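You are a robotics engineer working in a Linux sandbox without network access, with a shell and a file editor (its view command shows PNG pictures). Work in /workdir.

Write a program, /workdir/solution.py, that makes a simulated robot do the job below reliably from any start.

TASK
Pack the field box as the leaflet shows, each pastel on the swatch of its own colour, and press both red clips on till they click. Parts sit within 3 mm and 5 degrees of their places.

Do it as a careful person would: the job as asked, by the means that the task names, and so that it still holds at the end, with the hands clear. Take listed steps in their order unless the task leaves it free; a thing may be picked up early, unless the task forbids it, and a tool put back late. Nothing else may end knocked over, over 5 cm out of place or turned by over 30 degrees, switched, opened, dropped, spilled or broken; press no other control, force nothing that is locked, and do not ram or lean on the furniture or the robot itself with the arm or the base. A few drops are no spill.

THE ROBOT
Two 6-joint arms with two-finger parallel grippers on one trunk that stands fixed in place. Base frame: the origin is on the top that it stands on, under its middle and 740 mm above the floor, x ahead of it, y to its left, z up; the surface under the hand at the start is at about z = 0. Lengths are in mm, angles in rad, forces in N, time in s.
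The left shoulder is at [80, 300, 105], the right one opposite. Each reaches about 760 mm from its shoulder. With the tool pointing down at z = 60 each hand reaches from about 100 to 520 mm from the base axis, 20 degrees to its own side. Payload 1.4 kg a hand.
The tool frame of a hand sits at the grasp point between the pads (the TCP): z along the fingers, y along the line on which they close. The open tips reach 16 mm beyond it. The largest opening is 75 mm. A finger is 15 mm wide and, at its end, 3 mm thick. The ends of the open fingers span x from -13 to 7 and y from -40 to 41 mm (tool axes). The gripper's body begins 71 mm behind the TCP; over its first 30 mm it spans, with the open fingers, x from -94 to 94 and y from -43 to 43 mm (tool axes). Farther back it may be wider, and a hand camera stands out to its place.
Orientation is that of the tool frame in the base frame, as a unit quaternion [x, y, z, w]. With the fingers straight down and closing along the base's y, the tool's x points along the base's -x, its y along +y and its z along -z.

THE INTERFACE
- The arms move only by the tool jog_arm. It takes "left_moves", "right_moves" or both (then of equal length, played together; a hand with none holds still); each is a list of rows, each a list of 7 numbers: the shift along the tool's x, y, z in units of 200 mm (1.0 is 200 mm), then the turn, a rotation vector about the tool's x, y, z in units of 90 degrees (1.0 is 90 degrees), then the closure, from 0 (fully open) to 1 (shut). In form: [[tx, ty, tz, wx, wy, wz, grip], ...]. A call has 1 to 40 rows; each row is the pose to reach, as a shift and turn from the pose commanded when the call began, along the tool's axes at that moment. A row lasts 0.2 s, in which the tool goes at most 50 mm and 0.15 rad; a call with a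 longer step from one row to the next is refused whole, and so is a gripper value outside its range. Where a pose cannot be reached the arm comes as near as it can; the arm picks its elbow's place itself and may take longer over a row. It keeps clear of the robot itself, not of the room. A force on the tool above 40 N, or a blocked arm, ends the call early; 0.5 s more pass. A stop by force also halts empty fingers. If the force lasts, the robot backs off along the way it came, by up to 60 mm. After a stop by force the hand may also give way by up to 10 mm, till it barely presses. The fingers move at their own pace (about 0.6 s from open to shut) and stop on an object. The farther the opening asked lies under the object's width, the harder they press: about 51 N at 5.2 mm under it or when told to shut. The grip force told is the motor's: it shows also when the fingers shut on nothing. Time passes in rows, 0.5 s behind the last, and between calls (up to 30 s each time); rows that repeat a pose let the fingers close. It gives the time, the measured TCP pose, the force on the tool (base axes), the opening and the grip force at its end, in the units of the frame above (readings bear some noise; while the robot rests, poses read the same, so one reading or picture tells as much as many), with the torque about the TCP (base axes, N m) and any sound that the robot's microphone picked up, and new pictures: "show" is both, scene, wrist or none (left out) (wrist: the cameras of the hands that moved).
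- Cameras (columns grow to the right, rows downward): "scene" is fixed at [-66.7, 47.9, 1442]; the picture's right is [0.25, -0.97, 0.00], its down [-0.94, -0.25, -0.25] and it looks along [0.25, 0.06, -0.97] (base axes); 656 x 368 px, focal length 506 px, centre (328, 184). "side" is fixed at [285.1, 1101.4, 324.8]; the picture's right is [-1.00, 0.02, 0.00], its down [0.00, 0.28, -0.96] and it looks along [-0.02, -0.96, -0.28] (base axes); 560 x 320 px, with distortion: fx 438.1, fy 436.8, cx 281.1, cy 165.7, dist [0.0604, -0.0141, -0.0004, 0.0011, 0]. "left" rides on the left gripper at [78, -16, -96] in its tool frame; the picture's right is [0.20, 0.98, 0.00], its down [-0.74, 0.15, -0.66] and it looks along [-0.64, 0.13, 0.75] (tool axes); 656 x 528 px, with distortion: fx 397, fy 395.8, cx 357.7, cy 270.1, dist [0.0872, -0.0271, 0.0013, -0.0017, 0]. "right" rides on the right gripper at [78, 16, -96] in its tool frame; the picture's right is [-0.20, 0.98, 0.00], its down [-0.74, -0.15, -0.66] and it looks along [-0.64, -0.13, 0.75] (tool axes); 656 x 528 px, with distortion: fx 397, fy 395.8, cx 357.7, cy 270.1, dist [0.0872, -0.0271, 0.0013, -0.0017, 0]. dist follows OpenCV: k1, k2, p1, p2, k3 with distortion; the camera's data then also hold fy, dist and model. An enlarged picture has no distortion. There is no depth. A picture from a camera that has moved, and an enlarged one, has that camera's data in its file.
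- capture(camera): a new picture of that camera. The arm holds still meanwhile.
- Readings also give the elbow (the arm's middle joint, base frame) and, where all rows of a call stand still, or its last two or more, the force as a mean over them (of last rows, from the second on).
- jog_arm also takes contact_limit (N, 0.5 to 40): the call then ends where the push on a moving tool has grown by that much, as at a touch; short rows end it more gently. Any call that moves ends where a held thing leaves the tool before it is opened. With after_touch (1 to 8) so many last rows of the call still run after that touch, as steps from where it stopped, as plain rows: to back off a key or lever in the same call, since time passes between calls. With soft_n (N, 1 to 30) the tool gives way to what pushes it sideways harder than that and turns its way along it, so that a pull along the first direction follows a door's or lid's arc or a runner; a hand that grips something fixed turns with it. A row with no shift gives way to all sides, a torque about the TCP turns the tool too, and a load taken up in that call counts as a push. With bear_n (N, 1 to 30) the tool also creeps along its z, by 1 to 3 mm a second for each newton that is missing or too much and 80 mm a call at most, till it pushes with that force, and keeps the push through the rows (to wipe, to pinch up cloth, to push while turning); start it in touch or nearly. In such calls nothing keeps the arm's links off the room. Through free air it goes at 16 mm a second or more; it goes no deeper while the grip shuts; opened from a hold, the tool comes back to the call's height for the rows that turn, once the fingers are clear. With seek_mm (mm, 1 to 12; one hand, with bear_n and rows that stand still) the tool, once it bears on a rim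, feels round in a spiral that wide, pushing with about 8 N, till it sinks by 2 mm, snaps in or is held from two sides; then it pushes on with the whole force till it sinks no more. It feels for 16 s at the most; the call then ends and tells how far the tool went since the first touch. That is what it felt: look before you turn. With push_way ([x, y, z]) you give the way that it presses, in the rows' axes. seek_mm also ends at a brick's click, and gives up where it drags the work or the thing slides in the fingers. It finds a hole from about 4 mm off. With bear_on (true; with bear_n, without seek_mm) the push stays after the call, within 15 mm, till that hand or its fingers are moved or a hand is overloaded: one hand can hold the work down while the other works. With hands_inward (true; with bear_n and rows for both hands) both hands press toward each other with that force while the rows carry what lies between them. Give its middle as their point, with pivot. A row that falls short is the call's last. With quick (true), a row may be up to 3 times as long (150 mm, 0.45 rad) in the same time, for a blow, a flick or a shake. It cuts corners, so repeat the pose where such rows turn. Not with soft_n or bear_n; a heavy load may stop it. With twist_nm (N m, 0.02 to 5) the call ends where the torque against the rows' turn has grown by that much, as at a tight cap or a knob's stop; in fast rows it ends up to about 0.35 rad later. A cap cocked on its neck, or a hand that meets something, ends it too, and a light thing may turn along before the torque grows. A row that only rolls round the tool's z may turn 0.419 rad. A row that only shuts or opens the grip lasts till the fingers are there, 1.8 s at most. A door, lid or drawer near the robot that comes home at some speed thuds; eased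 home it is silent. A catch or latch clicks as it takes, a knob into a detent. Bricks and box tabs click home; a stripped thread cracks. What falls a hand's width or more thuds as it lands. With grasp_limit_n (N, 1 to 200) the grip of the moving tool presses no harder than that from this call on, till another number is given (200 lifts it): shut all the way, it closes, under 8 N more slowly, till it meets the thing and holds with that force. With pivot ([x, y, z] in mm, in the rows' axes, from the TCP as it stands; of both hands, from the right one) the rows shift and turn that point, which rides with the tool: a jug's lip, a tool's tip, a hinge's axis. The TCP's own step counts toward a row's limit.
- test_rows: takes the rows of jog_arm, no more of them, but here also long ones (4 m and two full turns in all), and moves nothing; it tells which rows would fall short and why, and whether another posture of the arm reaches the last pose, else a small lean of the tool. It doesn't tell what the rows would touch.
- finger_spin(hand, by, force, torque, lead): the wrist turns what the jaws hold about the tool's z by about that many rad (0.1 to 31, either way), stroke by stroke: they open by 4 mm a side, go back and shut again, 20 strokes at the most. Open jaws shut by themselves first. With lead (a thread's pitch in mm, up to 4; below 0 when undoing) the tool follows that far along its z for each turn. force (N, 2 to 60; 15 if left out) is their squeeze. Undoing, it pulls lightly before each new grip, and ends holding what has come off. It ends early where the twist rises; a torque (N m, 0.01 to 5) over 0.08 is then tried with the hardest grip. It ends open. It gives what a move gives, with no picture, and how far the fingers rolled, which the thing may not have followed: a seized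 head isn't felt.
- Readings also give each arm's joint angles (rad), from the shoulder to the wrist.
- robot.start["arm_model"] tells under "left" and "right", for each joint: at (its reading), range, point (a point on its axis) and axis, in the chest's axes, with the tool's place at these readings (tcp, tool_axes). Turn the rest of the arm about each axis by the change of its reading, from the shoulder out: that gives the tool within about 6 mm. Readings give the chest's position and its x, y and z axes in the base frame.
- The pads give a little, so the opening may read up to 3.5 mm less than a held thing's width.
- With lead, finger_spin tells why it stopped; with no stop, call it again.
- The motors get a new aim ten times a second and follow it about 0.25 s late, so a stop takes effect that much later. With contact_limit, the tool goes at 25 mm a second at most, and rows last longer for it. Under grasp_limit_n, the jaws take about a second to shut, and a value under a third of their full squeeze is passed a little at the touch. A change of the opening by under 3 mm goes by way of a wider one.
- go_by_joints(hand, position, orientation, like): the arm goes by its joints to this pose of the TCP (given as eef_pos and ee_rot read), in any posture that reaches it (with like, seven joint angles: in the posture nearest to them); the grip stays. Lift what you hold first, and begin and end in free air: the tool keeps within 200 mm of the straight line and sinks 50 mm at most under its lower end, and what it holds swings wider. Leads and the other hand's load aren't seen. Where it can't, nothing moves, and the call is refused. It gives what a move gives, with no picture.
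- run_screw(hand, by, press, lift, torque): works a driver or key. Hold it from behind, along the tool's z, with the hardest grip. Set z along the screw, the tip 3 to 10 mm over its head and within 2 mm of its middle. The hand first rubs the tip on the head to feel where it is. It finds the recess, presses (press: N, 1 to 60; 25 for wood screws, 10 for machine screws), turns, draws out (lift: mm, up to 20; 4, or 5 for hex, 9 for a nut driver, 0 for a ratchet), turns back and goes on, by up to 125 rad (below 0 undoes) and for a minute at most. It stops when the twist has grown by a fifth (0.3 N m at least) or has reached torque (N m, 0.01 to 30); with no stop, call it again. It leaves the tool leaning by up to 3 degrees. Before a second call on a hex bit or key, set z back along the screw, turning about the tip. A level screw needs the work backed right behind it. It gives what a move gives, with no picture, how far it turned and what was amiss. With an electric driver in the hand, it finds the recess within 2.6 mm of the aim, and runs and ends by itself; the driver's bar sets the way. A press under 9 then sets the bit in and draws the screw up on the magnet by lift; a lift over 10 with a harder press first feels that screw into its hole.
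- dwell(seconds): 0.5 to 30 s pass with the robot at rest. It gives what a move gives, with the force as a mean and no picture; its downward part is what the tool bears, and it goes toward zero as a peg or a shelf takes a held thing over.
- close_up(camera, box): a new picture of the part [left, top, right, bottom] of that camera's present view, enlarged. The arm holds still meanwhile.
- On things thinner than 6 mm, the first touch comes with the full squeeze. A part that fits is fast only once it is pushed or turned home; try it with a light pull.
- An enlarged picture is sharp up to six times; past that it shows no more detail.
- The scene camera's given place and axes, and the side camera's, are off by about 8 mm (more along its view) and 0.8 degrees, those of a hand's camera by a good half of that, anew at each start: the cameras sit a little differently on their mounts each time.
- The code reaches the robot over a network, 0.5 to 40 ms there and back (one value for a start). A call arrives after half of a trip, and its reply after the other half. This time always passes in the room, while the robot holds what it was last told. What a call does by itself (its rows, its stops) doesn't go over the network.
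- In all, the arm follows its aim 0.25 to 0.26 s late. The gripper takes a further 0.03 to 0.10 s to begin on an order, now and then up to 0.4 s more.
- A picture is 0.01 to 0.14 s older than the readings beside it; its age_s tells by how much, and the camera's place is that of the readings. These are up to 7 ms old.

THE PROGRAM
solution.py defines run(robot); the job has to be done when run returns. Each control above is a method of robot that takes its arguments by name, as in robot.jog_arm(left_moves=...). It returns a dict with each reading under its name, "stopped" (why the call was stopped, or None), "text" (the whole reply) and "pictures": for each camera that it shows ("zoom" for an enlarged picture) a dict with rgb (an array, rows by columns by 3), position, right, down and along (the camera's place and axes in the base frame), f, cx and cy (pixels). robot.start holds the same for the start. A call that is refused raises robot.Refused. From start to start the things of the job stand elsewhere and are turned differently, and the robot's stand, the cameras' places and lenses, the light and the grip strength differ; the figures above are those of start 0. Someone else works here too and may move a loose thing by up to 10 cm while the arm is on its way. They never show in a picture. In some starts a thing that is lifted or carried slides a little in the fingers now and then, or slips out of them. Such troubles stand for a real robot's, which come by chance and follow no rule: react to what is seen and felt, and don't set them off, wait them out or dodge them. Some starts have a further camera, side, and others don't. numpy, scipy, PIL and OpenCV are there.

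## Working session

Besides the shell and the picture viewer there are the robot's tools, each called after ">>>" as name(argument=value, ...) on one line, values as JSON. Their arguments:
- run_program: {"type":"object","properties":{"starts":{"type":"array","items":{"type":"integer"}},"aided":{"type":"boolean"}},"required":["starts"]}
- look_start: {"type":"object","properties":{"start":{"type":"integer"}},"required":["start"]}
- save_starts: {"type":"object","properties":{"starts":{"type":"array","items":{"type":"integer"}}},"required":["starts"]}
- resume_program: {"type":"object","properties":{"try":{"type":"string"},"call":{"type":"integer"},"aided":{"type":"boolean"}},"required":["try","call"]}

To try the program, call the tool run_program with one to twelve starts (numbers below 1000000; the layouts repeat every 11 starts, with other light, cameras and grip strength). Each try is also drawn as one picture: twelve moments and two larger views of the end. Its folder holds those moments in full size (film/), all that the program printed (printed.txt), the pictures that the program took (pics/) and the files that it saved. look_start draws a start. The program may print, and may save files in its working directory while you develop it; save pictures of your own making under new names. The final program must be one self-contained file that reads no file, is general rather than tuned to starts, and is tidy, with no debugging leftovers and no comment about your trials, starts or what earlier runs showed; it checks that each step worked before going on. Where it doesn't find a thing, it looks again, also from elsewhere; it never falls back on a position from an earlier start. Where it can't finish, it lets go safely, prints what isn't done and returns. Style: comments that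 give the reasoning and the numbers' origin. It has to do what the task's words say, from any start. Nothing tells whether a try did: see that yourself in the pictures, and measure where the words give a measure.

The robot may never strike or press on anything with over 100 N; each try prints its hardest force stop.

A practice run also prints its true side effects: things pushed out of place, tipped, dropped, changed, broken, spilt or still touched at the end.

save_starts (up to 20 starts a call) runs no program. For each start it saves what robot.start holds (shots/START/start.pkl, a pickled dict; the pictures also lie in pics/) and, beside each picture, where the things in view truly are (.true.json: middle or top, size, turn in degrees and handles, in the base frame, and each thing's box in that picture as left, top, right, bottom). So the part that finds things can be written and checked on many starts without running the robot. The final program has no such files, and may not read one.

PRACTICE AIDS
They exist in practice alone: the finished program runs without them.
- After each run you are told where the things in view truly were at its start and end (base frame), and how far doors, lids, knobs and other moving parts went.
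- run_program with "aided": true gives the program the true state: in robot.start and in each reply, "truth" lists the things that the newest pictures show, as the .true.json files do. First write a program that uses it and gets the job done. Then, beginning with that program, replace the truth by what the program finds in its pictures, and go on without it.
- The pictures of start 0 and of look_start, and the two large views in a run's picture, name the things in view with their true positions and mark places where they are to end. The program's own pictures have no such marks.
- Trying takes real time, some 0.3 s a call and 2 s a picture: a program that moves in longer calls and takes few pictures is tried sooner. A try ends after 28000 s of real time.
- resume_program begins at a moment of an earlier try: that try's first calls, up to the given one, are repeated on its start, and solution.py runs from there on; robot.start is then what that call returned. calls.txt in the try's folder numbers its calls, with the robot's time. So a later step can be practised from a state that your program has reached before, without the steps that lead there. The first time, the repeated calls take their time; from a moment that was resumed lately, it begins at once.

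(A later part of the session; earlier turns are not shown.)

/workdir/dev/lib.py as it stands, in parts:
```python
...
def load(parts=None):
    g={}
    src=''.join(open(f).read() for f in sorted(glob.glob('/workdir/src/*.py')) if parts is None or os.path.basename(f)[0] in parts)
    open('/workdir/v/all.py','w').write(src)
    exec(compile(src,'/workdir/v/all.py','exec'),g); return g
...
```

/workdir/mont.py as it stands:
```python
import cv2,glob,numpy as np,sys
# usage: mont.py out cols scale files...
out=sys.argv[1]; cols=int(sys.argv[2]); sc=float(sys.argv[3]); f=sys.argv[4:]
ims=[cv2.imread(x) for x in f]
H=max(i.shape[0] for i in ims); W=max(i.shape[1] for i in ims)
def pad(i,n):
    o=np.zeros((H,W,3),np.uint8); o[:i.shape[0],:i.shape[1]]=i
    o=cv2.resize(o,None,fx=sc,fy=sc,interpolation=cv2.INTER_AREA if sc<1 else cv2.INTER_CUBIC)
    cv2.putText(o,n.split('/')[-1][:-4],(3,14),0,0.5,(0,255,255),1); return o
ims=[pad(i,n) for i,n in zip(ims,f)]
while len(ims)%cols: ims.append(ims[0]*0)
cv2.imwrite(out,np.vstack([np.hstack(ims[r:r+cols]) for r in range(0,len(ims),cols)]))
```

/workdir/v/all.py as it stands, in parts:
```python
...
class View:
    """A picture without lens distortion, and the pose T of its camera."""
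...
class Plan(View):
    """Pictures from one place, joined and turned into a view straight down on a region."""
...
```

```bash
cd /workdir && cat src/e_arm.py
```

```text
# ---------------------------------------------------------------- the arms
# Joints are counted alike for both arms: swing about the base's z, three pitch joints, the
# wrist's sideways tilt and its roll. The lengths and ranges are those of the robot's arm_model.

UPPER, FORE, WRIST, HAND = 264, (245, 0, 60), 74, (-44, 0, -166.3)
LOWEST = np.array([-2.55, -1.5, 0.07, -1.5, -1.5, -2.03])
HIGHEST = np.array([2.55, 2.02, 3.02, 1.515, 1.5, 2.03])


def forward(base, q):
    """The tool's pose at these joint angles."""
    T = pose(base, rot([0, 0, q[0]])) @ pose((20, 0, 0), rot([0, q[1], 0]))
    T = T @ pose((0, 0, UPPER), rot([0, q[2] - np.pi / 2, 0])) @ pose(FORE, rot([0, q[3] - np.pi / 2, 0]))
    return T @ pose((0, 0, -WRIST), rot([q[4], 0, 0]) @ rot([0, 0, q[5]])) @ pose(HAND) @ DOWN


def inverse(base, T):
    """The joint angles for a tool pose, elbow up and whatever their ranges; None if too far."""
    wrist = T @ DOWN @ pose(-np.array(HAND))
    x, y, z = wrist[:3, 3] - base
    swing = np.arctan2(y, x)
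    M = rot([0, 0, -swing]) @ wrist[:3, :3]
    pitch = np.arctan2(M[0, 2], M[2, 2])
    out, up = np.hypot(x, y) - 20 + WRIST * np.sin(pitch), z + WRIST * np.cos(pitch)
    fore, span = np.linalg.norm(FORE), np.hypot(out, up)
    bend = (UPPER ** 2 + fore ** 2 - span ** 2) / (2 * UPPER * fore)
    if abs(bend) > 0.97:
        return None
    shoulder = np.arctan2(out, up) - np.arccos((UPPER ** 2 + span ** 2 - fore ** 2) / (2 * UPPER * span))
    elbow = np.pi - np.arccos(bend) + np.arctan2(FORE[2], FORE[0])
    return np.array([swing, shoulder, elbow, pitch - shoulder - elbow + np.pi,
                     np.arcsin(np.clip(-M[1, 2], -1, 1)), np.arctan2(M[1, 0], M[1, 1])])


def between(A, B, step):
    """Poses on the straight way from A to B, B included, at most `step` mm or 0.1 rad apart."""
    d = gap(A, B)
    count = int(max(np.linalg.norm(d[:3]) / step, np.linalg.norm(d[3:]) / 0.1)) + 1
    return [A @ nudge(d * k / count) for k in range(1, count + 1)]


def finger_edges(view, T, opening):
    """The outline of both fingers, for the tool at T."""
    eye = apply(inv(T), view.T[:3, 3])
    points, along, outward = [], [], []
    for side in (-1, 1):
        outline, middle = finger(FINGER, side, opening), finger((-3, 3, -8), side, opening)
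        for a, b in [*zip(outline[:2], outline[1:3]), *zip(outline[4:], outline[5:])]:
            count = int(np.linalg.norm(b - a) / 1.5)
            for p in np.linspace(a, b, count + 2)[1:-1]:
                normal = unit(np.cross(b - a, eye - p))
                points.append(p)
                along.append(unit(b - a))
                outward.append(normal * np.sign(normal @ (p - middle)))
    inner = np.tile(np.array(FINGER_GREY, float), (len(points), 1))
    return Edges(view, T, np.array(points), np.array(along), np.array(outward), inner, inner * np.nan)


class Arm:
    """One arm with its hand and camera. Poses given and returned are true ones, as far as the
    calibration knows: the true joint angles are the readings plus `offsets`."""

    # Friction stops each joint about this much short of its aim. Aims that swing to both sides
    # by a little more leave it on the mark instead. The signs keep the swing mostly level.
    FRICTION = np.array([0.004, 0.008, -0.008, 0.005, 0.004, 0.005])

    def __init__(self, robot, name):
        self.robot, self.name = robot, name
        self.side = 1 if name == 'left' else -1
        self.base = np.array([60, 300 * self.side, 105.0])
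        self.offsets, self.gain = np.zeros(6), np.ones(3)
        self.take(robot.start)
        self.aim = self.read.copy()     # the joint angles last commanded
        self.closure = 0.0
        self.cruise = 125               # TCP height for getting about; the job adapts it
        self.mount = inv(forward(self.base, self.read)) @ camera_pose(robot.start['pictures'][name])

    def take(self, reply):
        q = reply[self.name + '_joint angles']
        self.read = np.array([-self.side * q[0], q[1], q[3], q[4],
                              self.side * (q[5] - np.pi / 2), self.side * q[6]])
        self.opening = reply[self.name + '_grip_width']
        self.reply = reply

    def tool(self, read=None):
        return forward(self.base, (self.read if read is None else read) + self.offsets)

    def view(self):
        """The picture that came with the last reply."""
        view = View.of(self.reply['pictures'][self.name], self.tool() @ self.mount, self.gain)
        view.hide(self.tool(), hand_solids(self.opening))
        return view

    def joints(self, T, slack=0.0):
        """The readings that put the tool at T, or None where it cannot go."""
        q = inverse(self.base, T)
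        if q is None:
            return None
        q -= self.offsets
        slack = slack * np.array([1, 1, 1, 0.3, 1, 1])
        return q if (q > LOWEST + slack).all() and (q < HIGHEST - slack).all() else None

    def near(self, T):
        """The readings for T, or else for a pose drawn back and leaning outward: the last pitch
        joint ends its range when a hand that points down is high or far out."""
        while (q := inverse(self.base, T)) is None:
            T = pose(unit(self.base + [0, 0, 100] - T[:3, 3]) * 5) @ T
        return (q - self.offsets).clip(LOWEST, HIGHEST)

    def short_steps(self, a, b):
        step = gap(forward(self.base, a), forward(self.base, b))
        if np.linalg.norm(step[:3]) < 47 and np.linalg.norm(step[3:]) < 0.14:
            return [b]
        return self.short_steps(a, (a + b) / 2) + self.short_steps((a + b) / 2, b)

    def rows(self, aims):
        start = forward(self.base, self.aim)
        steps = [gap(start, forward(self.base, q)) / ([200] * 3 + [np.pi / 2] * 3) for q in aims]
        return {self.name + '_moves': [[*map(float, step), float(self.closure)] for step in steps]}

    def drive(self, path, look=False, **options):
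        """Go through these readings. Returns why the robot stopped early, or None."""
        aims = [self.aim]
        for q in path:
            aims += self.short_steps(aims[-1], q)
        for k in range(1, len(aims), 22):       # a call's turn stays under half a turn
            last = k + 22 >= len(aims)
            self.take(self.robot.jog_arm(**self.rows(aims[k:k + 22]), **options,
                                         show='wrist' if look and last else 'none'))
            if self.reply['stopped']:
                self.aim = self.read.copy()
                return self.reply['stopped']
            self.aim = aims[k:k + 22][-1]
        return None

    def go(self, path, settle=False, look=False):
        """Drive through free air; with `settle`, end within about 0.3 mm of the last readings."""
        goal = path[-1]
        if settle:
            path = path + [goal + self.FRICTION * k for k in (1.5, -1.4, 1.2, -1, 0.7, -0.4, 0)]
        stopped = self.drive(path + [goal], look)
        if stopped:
            raise Setback(f'the {self.name} arm was stopped: {stopped}')
        if np.linalg.norm(gap(self.tool(), self.tool(goal))[:3]) > 15:
            self.aim = self.read.copy()
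            raise Setback(f'the {self.name} arm fell short of its aim')
        if settle:      # what is left now is sag, so count the coming rows from where the arm is
            self.aim = self.aim + 0.8 * (self.read - goal)

    def line(self, T, step=25, start=None):
        return [self.near(P) for P in between(self.tool(self.aim if start is None else start), T, step)]

    def way_out(self, q):
        """From these readings up to cruising height, then back to where a swing meets neither
        the leaflets (beyond 400 mm) nor the trunk (more than 50 degrees inward)."""
        T = self.tool(q)
        rise = max(self.cruise - T[2, 3], 0)
        back = (self.base - T[:3, 3]) * [1, 1, 0]
        back *= max(1 - 400 / np.linalg.norm(back), 0)
        path = [q] + self.line(pose((0, 0, rise)) @ T, start=q)
        path += self.line(pose(back + [0, 0, rise]) @ T, 40, start=path[-1]) if back.any() else []
        if path[-1][0] * self.side < -0.87:
            path.append(np.r_[-0.87 * self.side, path[-1][1:]])
        return path

    def way_to(self, goal):
        """A path of readings that stays at cruising height between its ends."""
        here = self.tool(self.aim)
        step = gap(here, self.tool(goal))
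        if np.linalg.norm(step[:3]) < 90 and abs(goal - self.aim)[[0, 4, 5]].max() < 0.3 and \
                np.linalg.norm((self.tool(goal) - here)[:2, 3]) < 25:
            return self.line(self.tool(goal))
        out, down = self.way_out(self.aim), self.way_out(goal)[::-1]
        count = int((abs(down[0] - out[-1]) / 0.09).max()) + 1
        across = []
        for q in np.linspace(out[-1], down[0], count + 1)[1:-1]:
            low = self.cruise - 5 - self.tool(q)[2, 3]
            across.append(self.near(pose((0, 0, low)) @ self.tool(q)) if low > 0 else q)
        return out[1:] + across + down

    def travel(self, goal, **options):
        self.go(self.way_to(goal), **options)

    def rest(self, parked=False):
        """Swing outward, clear of the other arm; parked, also out of the scene camera's way."""
        goal = self.near(pose(self.base * [1, 1, 0]) @ turn(z=55 * self.side) @ pose((215, 0, self.cruise)) @ DOWN)
        if parked:
            goal = np.array([parked * self.side, 0.2, 1.15, 1.5, 0, 0])
        if abs(goal - self.aim).max() > 0.1 and (parked or self.aim[0] * self.side < 0.8):
            self.travel(goal)

    def open_to(self, width):
        self.closure = max(1 - width / 75, 0)

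    def grip(self, force=None):
        """Work the fingers alone: shut them with this force, or else bring them to `closure`."""
        options = {}
        if force:
            self.closure, options = 1.0, {'grasp_limit_n': force}
        self.drive([self.aim] * 2, **options)

    def fit_mount(self, pictures):
        """Find where the camera sits on the hand, from the fingers' outline in pictures taken
        with the hand open. The mount is off mostly along the view, so start at three depths."""
        views = [View.of(p, np.eye(4)) for p in pictures]
        guess, doubt = inv(self.mount), spread(5, 4, 5, 0.5, 0.5, 0.5)

        def edges(view, T):
            return finger_edges(view, T, 75)
        fits = [Fit([v], edges, pose((0, 0, depth)) @ guess, doubt, reach=6)
                for v in views[:2] for depth in (-10, 0, 10)]
        fit = Fit(views, edges, guess, doubt, start=max(fits, key=lambda f: f.support).T, reach=1.5)
        if fit.support > 0.5:
            self.mount = inv(fit.T)
        return fit.support > 0.5
```

```bash
cd /workdir && cat src/f_plan.py; cat dev/lib.py; cat env.sh
```

```text
# ---------------------------------------------------------------- choosing grasps

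TIP = np.array([-1, 0, 8])      # the middle of the fingertips' rounding, whose radius is 8
ROBOT = np.array([block(48, 48, (0, 45), FOAM), block(28, 28, (0, 700), FOAM),       # trunk
                  block((10, 112), (255, 345), (0, 150), FOAM), block((10, 112), (-345, -255), (0, 150), FOAM)])


class Grasp:
    """A way to take a part. `held` is the part's pose in the tool frame once the pads have
    squared it up; `reach` is the tool's pose in the part's frame just before they close."""

    def __init__(self, part, side, along, pitch, lean, twist, play):
        self.side, self.pitch, self.play = side, pitch, play
        self.width = 2 * part.hold[3 if side % 180 else 4]
        middle = pose((0, 0, part.tip + 8)) @ turn(z=side) @ DOWN @ pose((along, 0, 0))
        hand = turn(y=pitch) @ pose(-TIP)
        self.held, self.reach = inv(middle @ hand), middle @ turn(x=lean, z=twist) @ hand
        self.opening = min(self.width + 2 * play + 0.3 * (abs(lean) + abs(twist)), 75)
        self.cost = ((pitch / 12) ** 2 + (abs(lean) + abs(twist)) / 3 + 5 * (side % 180 > 0)
                     + abs(along - part.along[0]) / 5 + 1.5 * (play < 7))


def grasps(part):
    """All ways to take a part, the plainest first. Only a pastel is light and short enough to
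    be taken by its ends, at a slant or askew."""
    if part.kind != 'pastel':
        options = grid([0, 180], part.along, [0, -10, 10, -20], [0], [0], [7, 4])
    else:
        pitches = [0, -10, 10, -20, 20, -30, 30, -38]
        options = np.vstack([grid([0, 180], part.along, pitches, [0], [0], [7, 4]),
                             grid([90, 270], [0], pitches, [0], [0], [7, 4]),
                             grid([0, 180], [0, 12], pitches, [-18, -9, 0, 9, 18], [-20, -10, 0, 10, 20], [7])])
    return sorted((Grasp(part, *o) for o in np.unique(options, axis=0)), key=lambda g: g.cost)


def block_gap(points, T, blocks):
    """Distance from the points to the nearest of these blocks; negative inside."""
    p = apply(inv(T), points)[:, None]
    d = np.maximum(blocks[:, :3] - p, p - blocks[:, 3:6])
    return (np.linalg.norm(d.clip(0), axis=2) + d.max(2).clip(max=0)).min()


def crowding(room):
    """The cost of having only so many mm of room; the map is good to about 2."""
    return 0.1 * max(8 - room, 0) ** 2 + 4 * max(2 - room, 0)


class Scene:
    """What is known of where things are, and what follows for the arms."""

    def __init__(self):
        self.parts = kit()
        self.grasps = {p.kind: p for p in self.parts}
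        self.grasps = {kind: grasps(p) for kind, p in self.grasps.items()}
        self.box, self.plan = None, None
        self.shunned = {}       # extra cost for kinds of grasp that did not work

    def contents(self):
        """The packed parts' blocks, in the box's frame."""
        return np.vstack([np.empty((0, 10))] + [moved(p.blocks, p.seat) for p in self.parts if p.packed])

    def things(self, but=None):
        return [(self.box, np.vstack([BOX_HULL, self.contents()]))] + [
            (p.T, p.blocks) for p in self.parts if p.T is not None and p is not but]

    def room(self, points, but=None):
        """How far these points keep from everything except the ground and one part."""
        middle = points.mean(0)
        span = np.linalg.norm(points - middle, axis=1).max()
        near = [(T, blocks) for T, blocks in self.things(but)
                if np.linalg.norm(T[:3, 3] - middle) < span + abs(blocks[:, :6]).max() * 1.3 + 40]
        return min([self.plan.clutter_gap(points).min(), block_gap(points, np.eye(4), ROBOT) - 10]
                   + [block_gap(points, T, blocks) for T, blocks in near])

    def hand_cost(self, arm, T, opening, part, rise=12):
        """The cost of bringing the hand to T from above; infinite where the arm cannot."""
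        if arm.joints(T, 0.06) is None or arm.joints(pose((0, 0, rise)) @ T, 0.03) is None:
            return np.inf
        points = apply(T, hand_points(opening))
        sunk = max(min(part.T[2, 3] if part.T is not None else 9, BOARD_TOP) + 2 - points[:, 2].min(), 0)
        return crowding(self.room(points, part)) + 3 * sunk

    def seating(self, arm, part, held, width):
        """The cost of packing a part that is held so, and which way round to do it."""
        slant = np.degrees(np.arccos(-held[2, 2]))
        if slant > (24 if part.kind == 'pastel' else 14):
            return np.inf, None
        seats = part.seat, part.seat @ turn(z=180)
        costs = [self.hand_cost(arm, self.box @ s @ inv(held), width + 6, part, part.entry + 8) for s in seats]
        return min(costs), seats[np.argmin(costs)]

    def best_grasp(self, part, arms, T, direct, limit):
        """The cheapest (cost, arm, grasp) for a part lying at T. Direct: it must also serve
        to pack the part; else it only has to lift it."""
        best = limit, None, None
        for grasp in self.grasps[part.kind]:
            for arm in arms:
                cost = grasp.cost + self.shunned.get((part, arm, grasp.side), 0)
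                if cost < best[0]:
                    cost += self.hand_cost(arm, T @ grasp.reach, grasp.opening, part)
                if cost < best[0] and direct:
                    cost += self.seating(arm, part, grasp.held, grasp.width)[0] / 3
                if cost < best[0]:
                    best = cost, arm, grasp
        return best

    def choose(self, part, arms):
        """Pack in one go where that is not much more awkward than setting down in between."""
        lifting = self.best_grasp(part, arms, part.T, False, 80)
        direct = self.best_grasp(part, arms, part.T, True, lifting[0] + 7)
        _, arm, grasp = direct if direct[1] else lifting
        if arm is None:
            raise Setback(f'no arm gets at the {part.name}')
        return arm, grasp

    def free_spot(self, arm, part, held, width, arms):
        """A pose on bare, even ground where this arm can set the part down and either arm can
        take it up for packing."""
        area = footprint(part.blocks, 12)
        here = arm.tool()[:2, 3]
        spots = grid(np.arange(140, 461, 20), np.arange(-160, 561, 20))
        spots = spots[np.argsort(np.linalg.norm(spots - self.box[:2, 3], axis=1) + 0.3 * np.linalg.norm(spots - here, axis=1))]
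        best = np.inf, None
        for rank, (x, y, yaw) in enumerate((*spot, yaw) for spot in spots for yaw in range(0, 180, 30)):
            if rank / 150 > best[0]:
                break
            T = pose((x, y, 0)) @ turn(z=yaw)
            table, board = self.plan.ground_shares(apply(T, area))
            if max(table, board) < 0.97 or not self.plan.even(apply(T, area)):
                continue
            T[2, 3] = BOARD_TOP * (board > table)
            cost = rank / 150 + crowding(self.room(apply(T, area) + [0, 0, 15], part))
            if cost < best[0]:
                ways = T, T @ turn(z=180)
                costs = [self.hand_cost(arm, W @ inv(held), width + 12, part) for W in ways]
                cost, T = cost + min(costs), ways[np.argmin(costs)]
            if cost < best[0]:
                more, taker, _ = self.best_grasp(part, arms, T, True, min(best[0] - cost, 8))
                if taker:
                    best = cost + more, T
        if best[1] is None:
            raise Setback(f'no free spot for the {part.name}')
        return best[1]


import glob,pickle,json,time,sys,os
def load(parts=None):
    g={}
    src=''.join(open(f).read() for f in sorted(glob.glob('/workdir/src/*.py')) if parts is None or os.path.basename(f)[0] in parts)
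    open('/workdir/v/all.py','w').write(src)
    exec(compile(src,'/workdir/v/all.py','exec'),g); return g
import numpy as np, cv2
np.set_printoptions(precision=2,suppress=True,linewidth=170)
def show(g,view,fits,sc=2,img=None):
    if img is None: img=cv2.resize(view.image.clip(0,255).astype(np.uint8)[...,::-1],None,fx=sc,fy=sc,interpolation=cv2.INTER_CUBIC)
    for f in fits:
        for e in getattr(f,'sets',[]):
            if e.view is not view: continue
            uv=(view.project(g['apply'](f.T,e.points))+.5)*sc-.5
            ok=e.weight*(abs(e.misses(f.T))<0.5+0.7/e.scale)
            for u,o in zip(uv,ok): cv2.circle(img,(int(round(u[0])),int(round(u[1]))),1 if sc>1.5 else 0,(0,255,0) if o>.5 else (0,255,255) if o>0 else (255,0,255),-1)
    return img
export MALLOC_TRIM_THRESHOLD_=1000000000 MALLOC_MMAP_THRESHOLD_=1000000000 OPENBLAS_NUM_THREADS=1
```

```bash
cd /workdir && cat solution.py; cat dev/e5.py dev/t15.py dev/t13.py dev/t21.py dev/t18.py dev/t19.py; ls runs runs/009_start11 runs/009_start11/pics
```

```text
import numpy as np, cv2
from scipy.spatial.transform import Rotation as Rot

def rot(v): return cv2.Rodrigues(np.asarray(v,float))[0]
def rotvec(R): return Rot.from_matrix(R).as_rotvec()
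def pose(R=np.eye(3),p=(0,0,0)):
    T=np.eye(4); T[:3,:3]=R; T[:3,3]=p; return T
def inv(T): return pose(T[:3,:3].T,-T[:3,:3].T@T[:3,3])
def app(T,P): return np.asarray(P,float)@T[:3,:3].T+T[:3,3]
DOWN=np.diag([-1.,1.,-1.])
QREF=np.array([0,0,np.pi/2,np.pi/2,np.pi/2,0])
LO=np.array([-2.583,-1.536,0.035,-1.536,0.035,-2.059]); HI=np.array([3.019,2.059,3.054,1.536,3.107,2.059])
SG={'left':1,'right':-1}
def chain(h):
    s=SG[h]; y=300*s
    P=np.array([[60,y,64],[80,y,105],[80,y,369],[325,y,429],[325,y,355],[325,y,355]],float)
    A=np.array([[0,0,-s],[0,1,0],[0,1,0],[0,1,0],[s,0,0],[0,0,s]],float)
    return P,A,pose(DOWN,(281,y,188.7))
def fk(h,q,full=False):
    P,A,M=chain(h); T=np.eye(4); Ts=[]; ax=[]
    for p,a,d in zip(P,A,np.asarray(q)-QREF):
        ax.append((app(T,p),T[:3,:3]@a))
        R=rot(a*d); T=T@pose(R,p-R@p); Ts.append(T)
    return (T@M,Ts,ax) if full else T@M
def ik(h,T):
    s=SG[h]; R=T[:3,:3]
    W=T[:3,3]-44*R[:,0]-166.3*R[:,2]-[60,300*s,105]
    az=np.arctan2(W[1],W[0])
    M=rot([0,0,-az])@R@DOWN
    # M = Ry(phi) Rx(b) Rz(c)
    b=np.arcsin(np.clip(-M[1,2],-1,1)); phi=np.arctan2(M[0,2],M[2,2]); c=np.arctan2(M[1,0],M[1,1])
    r=np.hypot(W[0],W[1])-20+74*np.sin(phi); z=W[2]+74*np.cos(phi)
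    L1,L2=264.,np.hypot(245,60); d=np.hypot(r,z)
    k=(L1*L1+L2*L2-d*d)/(2*L1*L2)
    if abs(k)>1: return None
    q2=np.arctan2(r,z)-np.arccos((L1*L1+d*d-L2*L2)/(2*L1*d))
    q3=np.pi-np.arccos(k)+np.arctan2(60,245)
    return np.array([-s*az,q2,q3,phi-q2-q3+np.pi,np.pi/2+s*b,s*c])
def margin(q): return -9 if q is None else min((q-LO).min(),(HI-q).min())
def tool(p,yaw=0,tilt=(0,0,0)):
    return pose(rot(np.radians(tilt))@rot([0,0,np.radians(yaw)])@DOWN,p)
def read_pose(r,h): return pose(Rot.from_quat(r[h+'_ee_rot']).as_matrix(),r[h+'_eef_pos'])
def read_q(r,h): return np.array(r[h+'_joint angles'])[[0,1,3,4,5,6]]
import pickle
class Rig:
    def __init__(s,robot):
        s.robot=robot; s.r=robot.start; s.cmd={}; s.grip={'left':0,'right':0}; s.log=[]
    def rec(s,tag,r,h=None):
        s.r=r
        s.log.append(dict(tag=tag,h=h,cmd={k:v.copy() for k,v in s.cmd.items()},r=r)); return r
    def save(s):
        pickle.dump(s.log,open('log.pkl','wb'))
    def sync(s,h,T):
        r=s.robot.go_by_joints(hand=h,position=list(T[:3,3]),orientation=list(Rot.from_matrix(T[:3,:3]).as_quat()))
        s.cmd[h]=T; return s.rec('sync',r,h)
    def go(s,h,Ts,step=40,hold=0,tag='go',**kw):
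        if not isinstance(Ts,list): Ts=[Ts]
        path=[]; A=s.cmd[h]
        for T in Ts:
            w=rotvec(A[:3,:3].T@T[:3,:3]); d=T[:3,3]-A[:3,3]
            n=int(max(1,np.ceil(np.linalg.norm(d)/step),np.ceil(np.linalg.norm(w)/0.14)))
            path+=[pose(A[:3,:3]@rot(w*k/n),A[:3,3]+d*k/n) for k in range(1,n+1)]; A=T
        path+=[A]*hold
        m=min(margin(ik(h,T)) for T in path)
        if m<0: print('MARGIN',tag,m)
        for i in range(0,len(path),40):
            C=inv(s.cmd[h]); rows=[]
            for T in path[i:i+40]:
                D=C@T; rows.append([*(D[:3,3]/200),*(rotvec(D[:3,:3])/(np.pi/2)),s.grip[h]])
            r=s.robot.jog_arm(**{h+'_moves':[[float(x) for x in w] for w in rows]},**kw)
            s.cmd[h]=path[i:i+40][-1]
            s.rec(tag,r,h)
            if r['stopped']: print('STOP',tag,r['stopped']); break
        return r
    def pic(s,h,tag='pic'):
        return s.rec(tag,s.robot.capture(camera=h),h)
    def zoom(s,h,box,tag='zoom'):
        r=s.robot.close_up(camera=h,box=box); s.log.append(dict(tag=tag,h=h,cmd=dict(s.cmd),r=r)); return r
def goq(g,h,q1,**kw):
    q0=ik(h,g.cmd[h]); n=int(np.ceil(abs(q1-q0).max()/.09))
    return g.go(h,[fk(h,q0+(q1-q0)*k/n) for k in range(1,n+1)],step=49,**kw)
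def run(robot):
    g=Rig(robot); g.rec('start',robot.start)
    for h,az in (('left',2.3),('right',0.9)):
        g.sync(h,tool((370,300*SG[h],130)))
        g.grip[h]=.75
        goq(g,h,np.array([-az,.2,1.15,1.5,np.pi/2,0]),hold=1,show='wrist',tag='park')
    c=robot.start['pictures']['scene']
    P=np.array([(x,y,20) for x in range(10,720,20) for y in range(-300,760,20) if x<560 or -260<y<60],float)-c['position']
    uv=np.c_[P@c['right'],P@c['down']]/(P@c['along'])[:,None]*c['f']+[c['cx'],c['cy']]
    uv=uv[(uv>0).all(1)&(uv<[656,368]).all(1)]
    z=np.median(P@c['along'])/c['f']/1.25; size=np.array([656,368])/z
    lo,hi=uv.min(0),uv.max(0); n=np.ceil((hi-lo)/(size-6)).astype(int); k=0
    for i in range(n[0]):
        for j in range(n[1]):
            a=np.clip(lo+(hi-lo)*(np.array([i,j])+.5)/n-size/2,0,[656,368]-size)
            if ((uv>a)&(uv<a+size)).all(1).any(): g.zoom('scene',[int(x) for x in (*a,*(a+size))],tag='tile'); k+=1
    g.rec('scene',robot.capture(camera='scene'))
    print(k,round(z,2)); g.save()
def goq(g,h,q1,**kw):
    q0=ik(h,g.cmd[h]); n=int(np.ceil(abs(q1-q0).max()/.09))
    return g.go(h,[fk(h,q0+(q1-q0)*k/n) for k in range(1,n+1)],step=49,**kw)
def run(robot):
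    g=Rig(robot); g.rec('start',robot.start)
    for h,az in (('left',2.3),('right',0.9)):
        g.sync(h,tool((370,300*SG[h],130)))
        g.grip[h]=.75
        goq(g,h,np.array([-az,.2,1.15,1.5,np.pi/2,0]),hold=1,show='wrist',tag='park')
    c=robot.start['pictures']['scene']
    P=np.array([(x,y,20) for x in range(10,720,20) for y in range(-300,760,20) if x<560 or -260<y<60],float)-c['position']
    uv=np.c_[P@c['right'],P@c['down']]/(P@c['along'])[:,None]*c['f']+[c['cx'],c['cy']]
    uv=uv[(uv>0).all(1)&(uv<[656,368]).all(1)]
    z=np.median(P@c['along'])/c['f']/1.25; size=np.array([656,368])/z
    lo,hi=uv.min(0),uv.max(0); n=np.ceil((hi-lo)/(size-6)).astype(int); k=0
    for i in range(n[0]):
        for j in range(n[1]):
            a=np.clip(lo+(hi-lo)*(np.array([i,j])+.5)/n-size/2,0,[656,368]-size)
            if ((uv>a)&(uv<a+size)).all(1).any(): g.zoom('scene',[int(x) for x in (*a,*(a+size))],tag='tile'); k+=1
    g.rec('scene',robot.capture(camera='scene'))
    print(k,round(z,2)); g.save()
from t13 import *
D={}
for s in range(11,22):
    L=pickle.load(open(f'runs/009_start{s}/log.pkl','rb'))
    V=[View.of(L[-1]['r']['pictures']['scene'])]+[View.of(l['r']['pictures']['zoom']) for l in L if l['tag']=='tile']
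    P=Plan(V,(-20,-400),(740,820))
    f=max((fit_blocks([P],BOX,T,spread(3,3,5,3,3,1),reach=5) for sc,T in P.rectangles(np.array(block(144,84,(0,RIM),WALNUT)),4)),key=lambda f:f.support)
    tr=truth(s); b=tr[0]; B=f.T
    if abs((heading(B)-b['yaw']+180)%360-180)>90: B=B@turn(z=180)
    C=pose(b['centre'])@turn(z=b['yaw']-heading(B))@pose(-apply(B,(0,0,20)))
    for v in V: v.T=C@v.T
    B=C@B; P=Plan(V,(-20,-400),(740,820)); D[s]=(V,B)
    gr=[np.median(P.image[m>0],0) for m in P.grounds]
    print(s,'mat',gr[0],'board',gr[1])
    row=[]
    for t in tr[1:13]:
        T=pose(np.array(t['centre'])-[0,0,8.5])@turn(z=t['yaw']); c=colour_at(P,T,np.linspace(-20,20,9),[-3,0,3],17)
        row.append(c)
    row=np.array(row); pal=np.array(list(PALETTE.values()),float)
    n=row*np.array(PLYWOOD)/gr[1]
    i,j=linear_sum_assignment(np.linalg.norm(pal[:,None]-n,axis=2)); print('  ',' '.join('%d,%d,%d'%tuple(c) for c in n[j]))
    sw=np.array([colour_at(P,B,np.linspace(x-13,x+13,9),[y-3,y,y+3],SWATCH) for x,y in POCKETS])*np.array(PLYWOOD)/gr[1]
    print('  s',' '.join('%d,%d,%d'%tuple(c) for c in sw))
pickle.dump({s:([(v.raw,v.focal,v.centre,v.T,v.valid) for v in V],B) for s,(V,B) in D.items()},open('v/scenes.pkl','wb'))
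from lib import *
g=load('abcd'); globals().update(g)
def truth(s):
    return json.load(open(glob.glob(f'shots/{s%11}/pics/*scene*.true.json')[0]))['things']
def plan(s):
    L=pickle.load(open(f'runs/009_start{s}/log.pkl','rb'))
    V=[View.of(L[-1]['r']['pictures']['scene'])]+[View.of(l['r']['pictures']['zoom']) for l in L if l['tag']=='tile']
    return Plan(V,(-20,-400),(740,820))
if __name__=='__main__':
  for s in map(int,sys.argv[1:]):
    t=time.time(); P=plan(s); t1=time.time()
    img=P.raw[...,::-1].copy()
    for top,n,col in ((pastel_blocks((0,0,0))[0],40,(0,255,255)),(COVER[2],0,(255,0,255)),(CLIP[0],6,(255,255,0)),(DIVIDER[0],6,(0,0,255)),(np.array(block(144,84,(0,RIM),WALNUT)),3,(0,255,0))):
        for sc,T in P.rectangles(top,n):
            q=P.project(apply(T,[(a*top[3],b*top[4],top[5]) for a,b in ((1,1),(1,-1),(-1,-1),(-1,1))]))
            cv2.polylines(img,[q.round().astype(np.int32)],True,col,1); cv2.putText(img,'%d'%(sc*100),tuple(q[0].astype(int)),0,.35,col)
    print(t1-t,time.time()-t1); cv2.imwrite(f'v/p{s}.png',img)
from lib import *
g=load('abcdef'); globals().update(g)
D=pickle.load(open('v/scenes.pkl','rb'))
class R: start=pickle.load(open('shots/0/start.pkl','rb'))
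arms=[Arm(R,'left'),Arm(R,'right')]
for s,(V,B) in D.items():
    if len(sys.argv)>1 and str(s) not in sys.argv: continue
    V=[View(*v) for v in V]; P=Plan(V,(-20,-400),(740,820)); S=Scene(); S.box=B; S.plan=P
    P.hide(B,corners(BOX_HULL))
    for kind in ('cover','clip','divider','pastel'):
        ps=[p for p in S.parts if p.kind==kind]
        for T,p in zip(sightings(P,ps),ps):
            p.T=T
            if T is not None: P.hide(T,corners(p.blocks))
    P.map_clutter(S.things()); t=time.time(); out=[]
    img=P.raw[...,::-1].copy(); img[P.distances[1]==0]//=2; img[P.distances[0]==0]//=np.array([1,3,3],np.uint8)
    for p in S.parts:
        try:
            a,gr=S.choose(p,arms); T=p.T@gr.reach; room=S.room(apply(T,hand_points(gr.opening)),p)
            c,seat=S.seating(a,p,gr.held,gr.width); o=a.name[0]
            if gr.cost>0 or room<6: o+='(%d,%d s%d p%d c%.0f r%.0f)'%(*p.T[:2,3],gr.side,gr.pitch,gr.cost,room)
            for u in P.project(apply(T,hand_points(gr.opening))[:250:3]*[1,1,0]+[0,0,20]): cv2.circle(img,tuple(u.astype(int)),0,(255,255,255))
            if c==np.inf:
                a.read=a.near(T); W=S.free_spot(a,p,gr.held,gr.width,arms); o+='>%d,%d'%tuple(W[:2,3])
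            elif c>4: o+='!%.0f'%c
        except Setback as e: o=str(e)
        out.append(o); p.T=None; p.packed=True
    print(s,' '.join(out),'t%.0f'%(time.time()-t)); cv2.imwrite(f'v/p{s}.png',img)
from lib import *
g=load('abcde'); globals().update(g)
class R: pass
out={'left':[],'right':[]}; ims=[]
for s in range(0,22):
    r=R(); r.start=pickle.load(open(f'shots/{s}/start.pkl','rb')) if s<11 else pickle.load(open(f'runs/009_start{s}/log.pkl','rb'))[0]['r']
    for h in out:
        a=Arm(r,h); v=View.of(r.start['pictures'][h],np.eye(4)); G=inv(a.mount)
        f=Fit([v],lambda v,T:finger_edges(v,T,a.opening),G,spread(5,5,5,.6,.6,.6),reach=6)
        d=gap(pose(a.mount[:3,3]),inv(f.T)@inv(pose(R=a.mount[:3,:3]))); out[h].append(d)
        print(s,h,d[:3],np.degrees(d[3:]),round(f.support,2),end=' | ' if h=='left' else '\n')
        if s in (0,13): cv2.imwrite(f'v/f{s}{h}.png',show(g,v,[f],1.5)[250:])
for h in out: print(h,np.mean(out[h],0)*[1,1,1,57,57,57],np.std(out[h],0)*[1,1,1,57,57,57])
from lib import *
g=load('abcde'); globals().update(g)
from t13 import truth
D=pickle.load(open('v/scenes.pkl','rb'))
lsa=g['linear_sum_assignment']
def spy(c):
    r,k=lsa(c); o=np.argsort(k); un=[i for i in range(len(c)-c.shape[1]) if i not in r]
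    print('  costs',c[r,k][o].round(1),'next',np.sort(c[un].min(1))[:3].round(1) if un else '',end=' '); return r,k
g['linear_sum_assignment']=spy
for s,(V,B) in D.items():
    if len(sys.argv)>1 and str(s) not in sys.argv: continue
    V=[View(*v) for v in V]; P=Plan(V,(-20,-400),(740,820)); gain=''
    P.hide(B,corners(BOX_HULL)); K=kit(); print(s,gain); tr=truth(s); t=time.time()
    for kind in ('divider','cover','clip','pastel'):
        ps=[p for p in K if p.kind==kind]; Ts=sightings(P,ps)
        if kind in('divider','clip'): ([None if T is None else np.r_[T[:3,3],heading(T)].round().astype(int).tolist() for T in Ts])
        else:
            e=[]
            for T in Ts:
                if T is None: e.append([99]*4); continue
                c=apply(T,(0,0,8.5 if kind=='pastel' else 14)); q=min(tr,key=lambda q:np.linalg.norm(c-q['centre'])); e.append([*(c-q['centre']),(heading(T)-q['yaw']+(90 if kind=='pastel' else 0))%180-90])
            print('maxerr',abs(np.array(e)).max(0).round(1))
        for T,p in zip(Ts,ps):
            if T is not None: P.hide(T,corners(p.blocks))
    print('  t',time.time()-t)
runs:
002_start0
003_start0
004_start0
005_start0
006_start0
007_start0
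008_start0
009_start11
009_start12
009_start13
009_start14
009_start15
009_start16
009_start17
009_start18
009_start19
009_start20
009_start21

runs/009_start11:
calls.txt
film
film.png
log.pkl
pics
printed.txt
solution.py

runs/009_start11/pics:
000_left.json
000_left.png
000_right.json
000_right.png
000_scene.json
000_scene.png
000_side.json
000_side.png
002_left.json
002_left.png
005_right.json
005_right.png
006_zoom.json
006_zoom.png
007_zoom.json
007_zoom.png
008_zoom.json
008_zoom.png
009_zoom.json
009_zoom.png
010_scene.json
010_scene.png
```

View /workdir/start0/pics/000_scene.png

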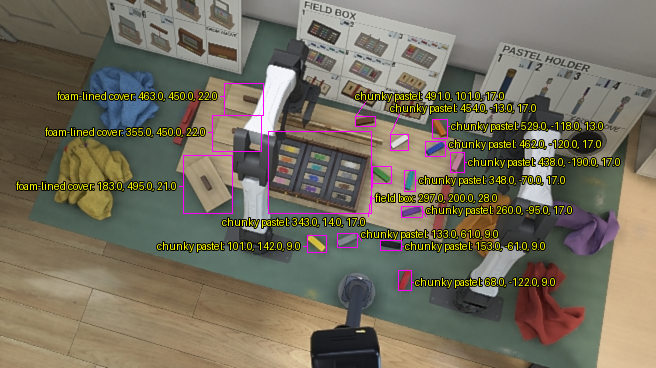

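View /workdir/start0/pics/000_left.png

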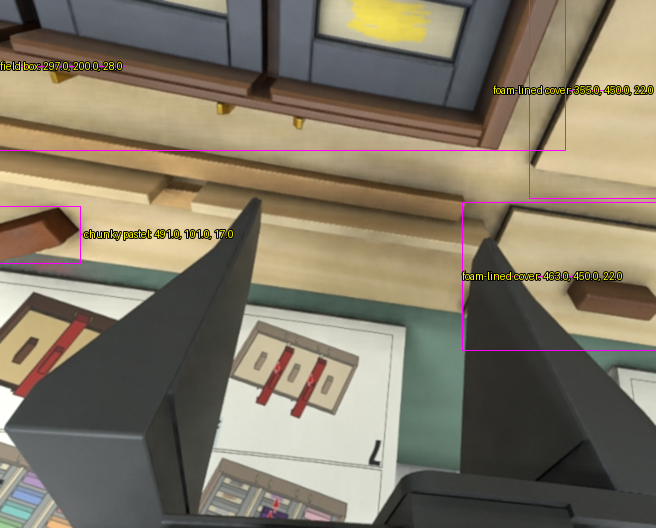

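```bash
cd /workdir && . ./env.sh && cat > dev/t22.py <<'E'
from lib import *
g=load('abcdef'); globals().update(g)
D=pickle.load(open('v/scenes.pkl','rb'))
for s,(V,B) in D.items():
    V=[View(*v) for v in V]; P=Plan(V,(-20,-400),(740,820))
    cv2.imwrite(f'v/q{s}.png',np.rot90(P.raw[...,::-1]).copy())
E
python3 dev/t22.py; python3 mont.py v/m.png 2 0.9 v/q11.png v/q12.png v/q13.png v/q14.png v/q15.png v/q16.png; python3 mont.py v/m2.png 2 0.9 v/q17.png v/q18.png v/q19.png v/q20.png v/q21.png
```

```text
(no output)
```

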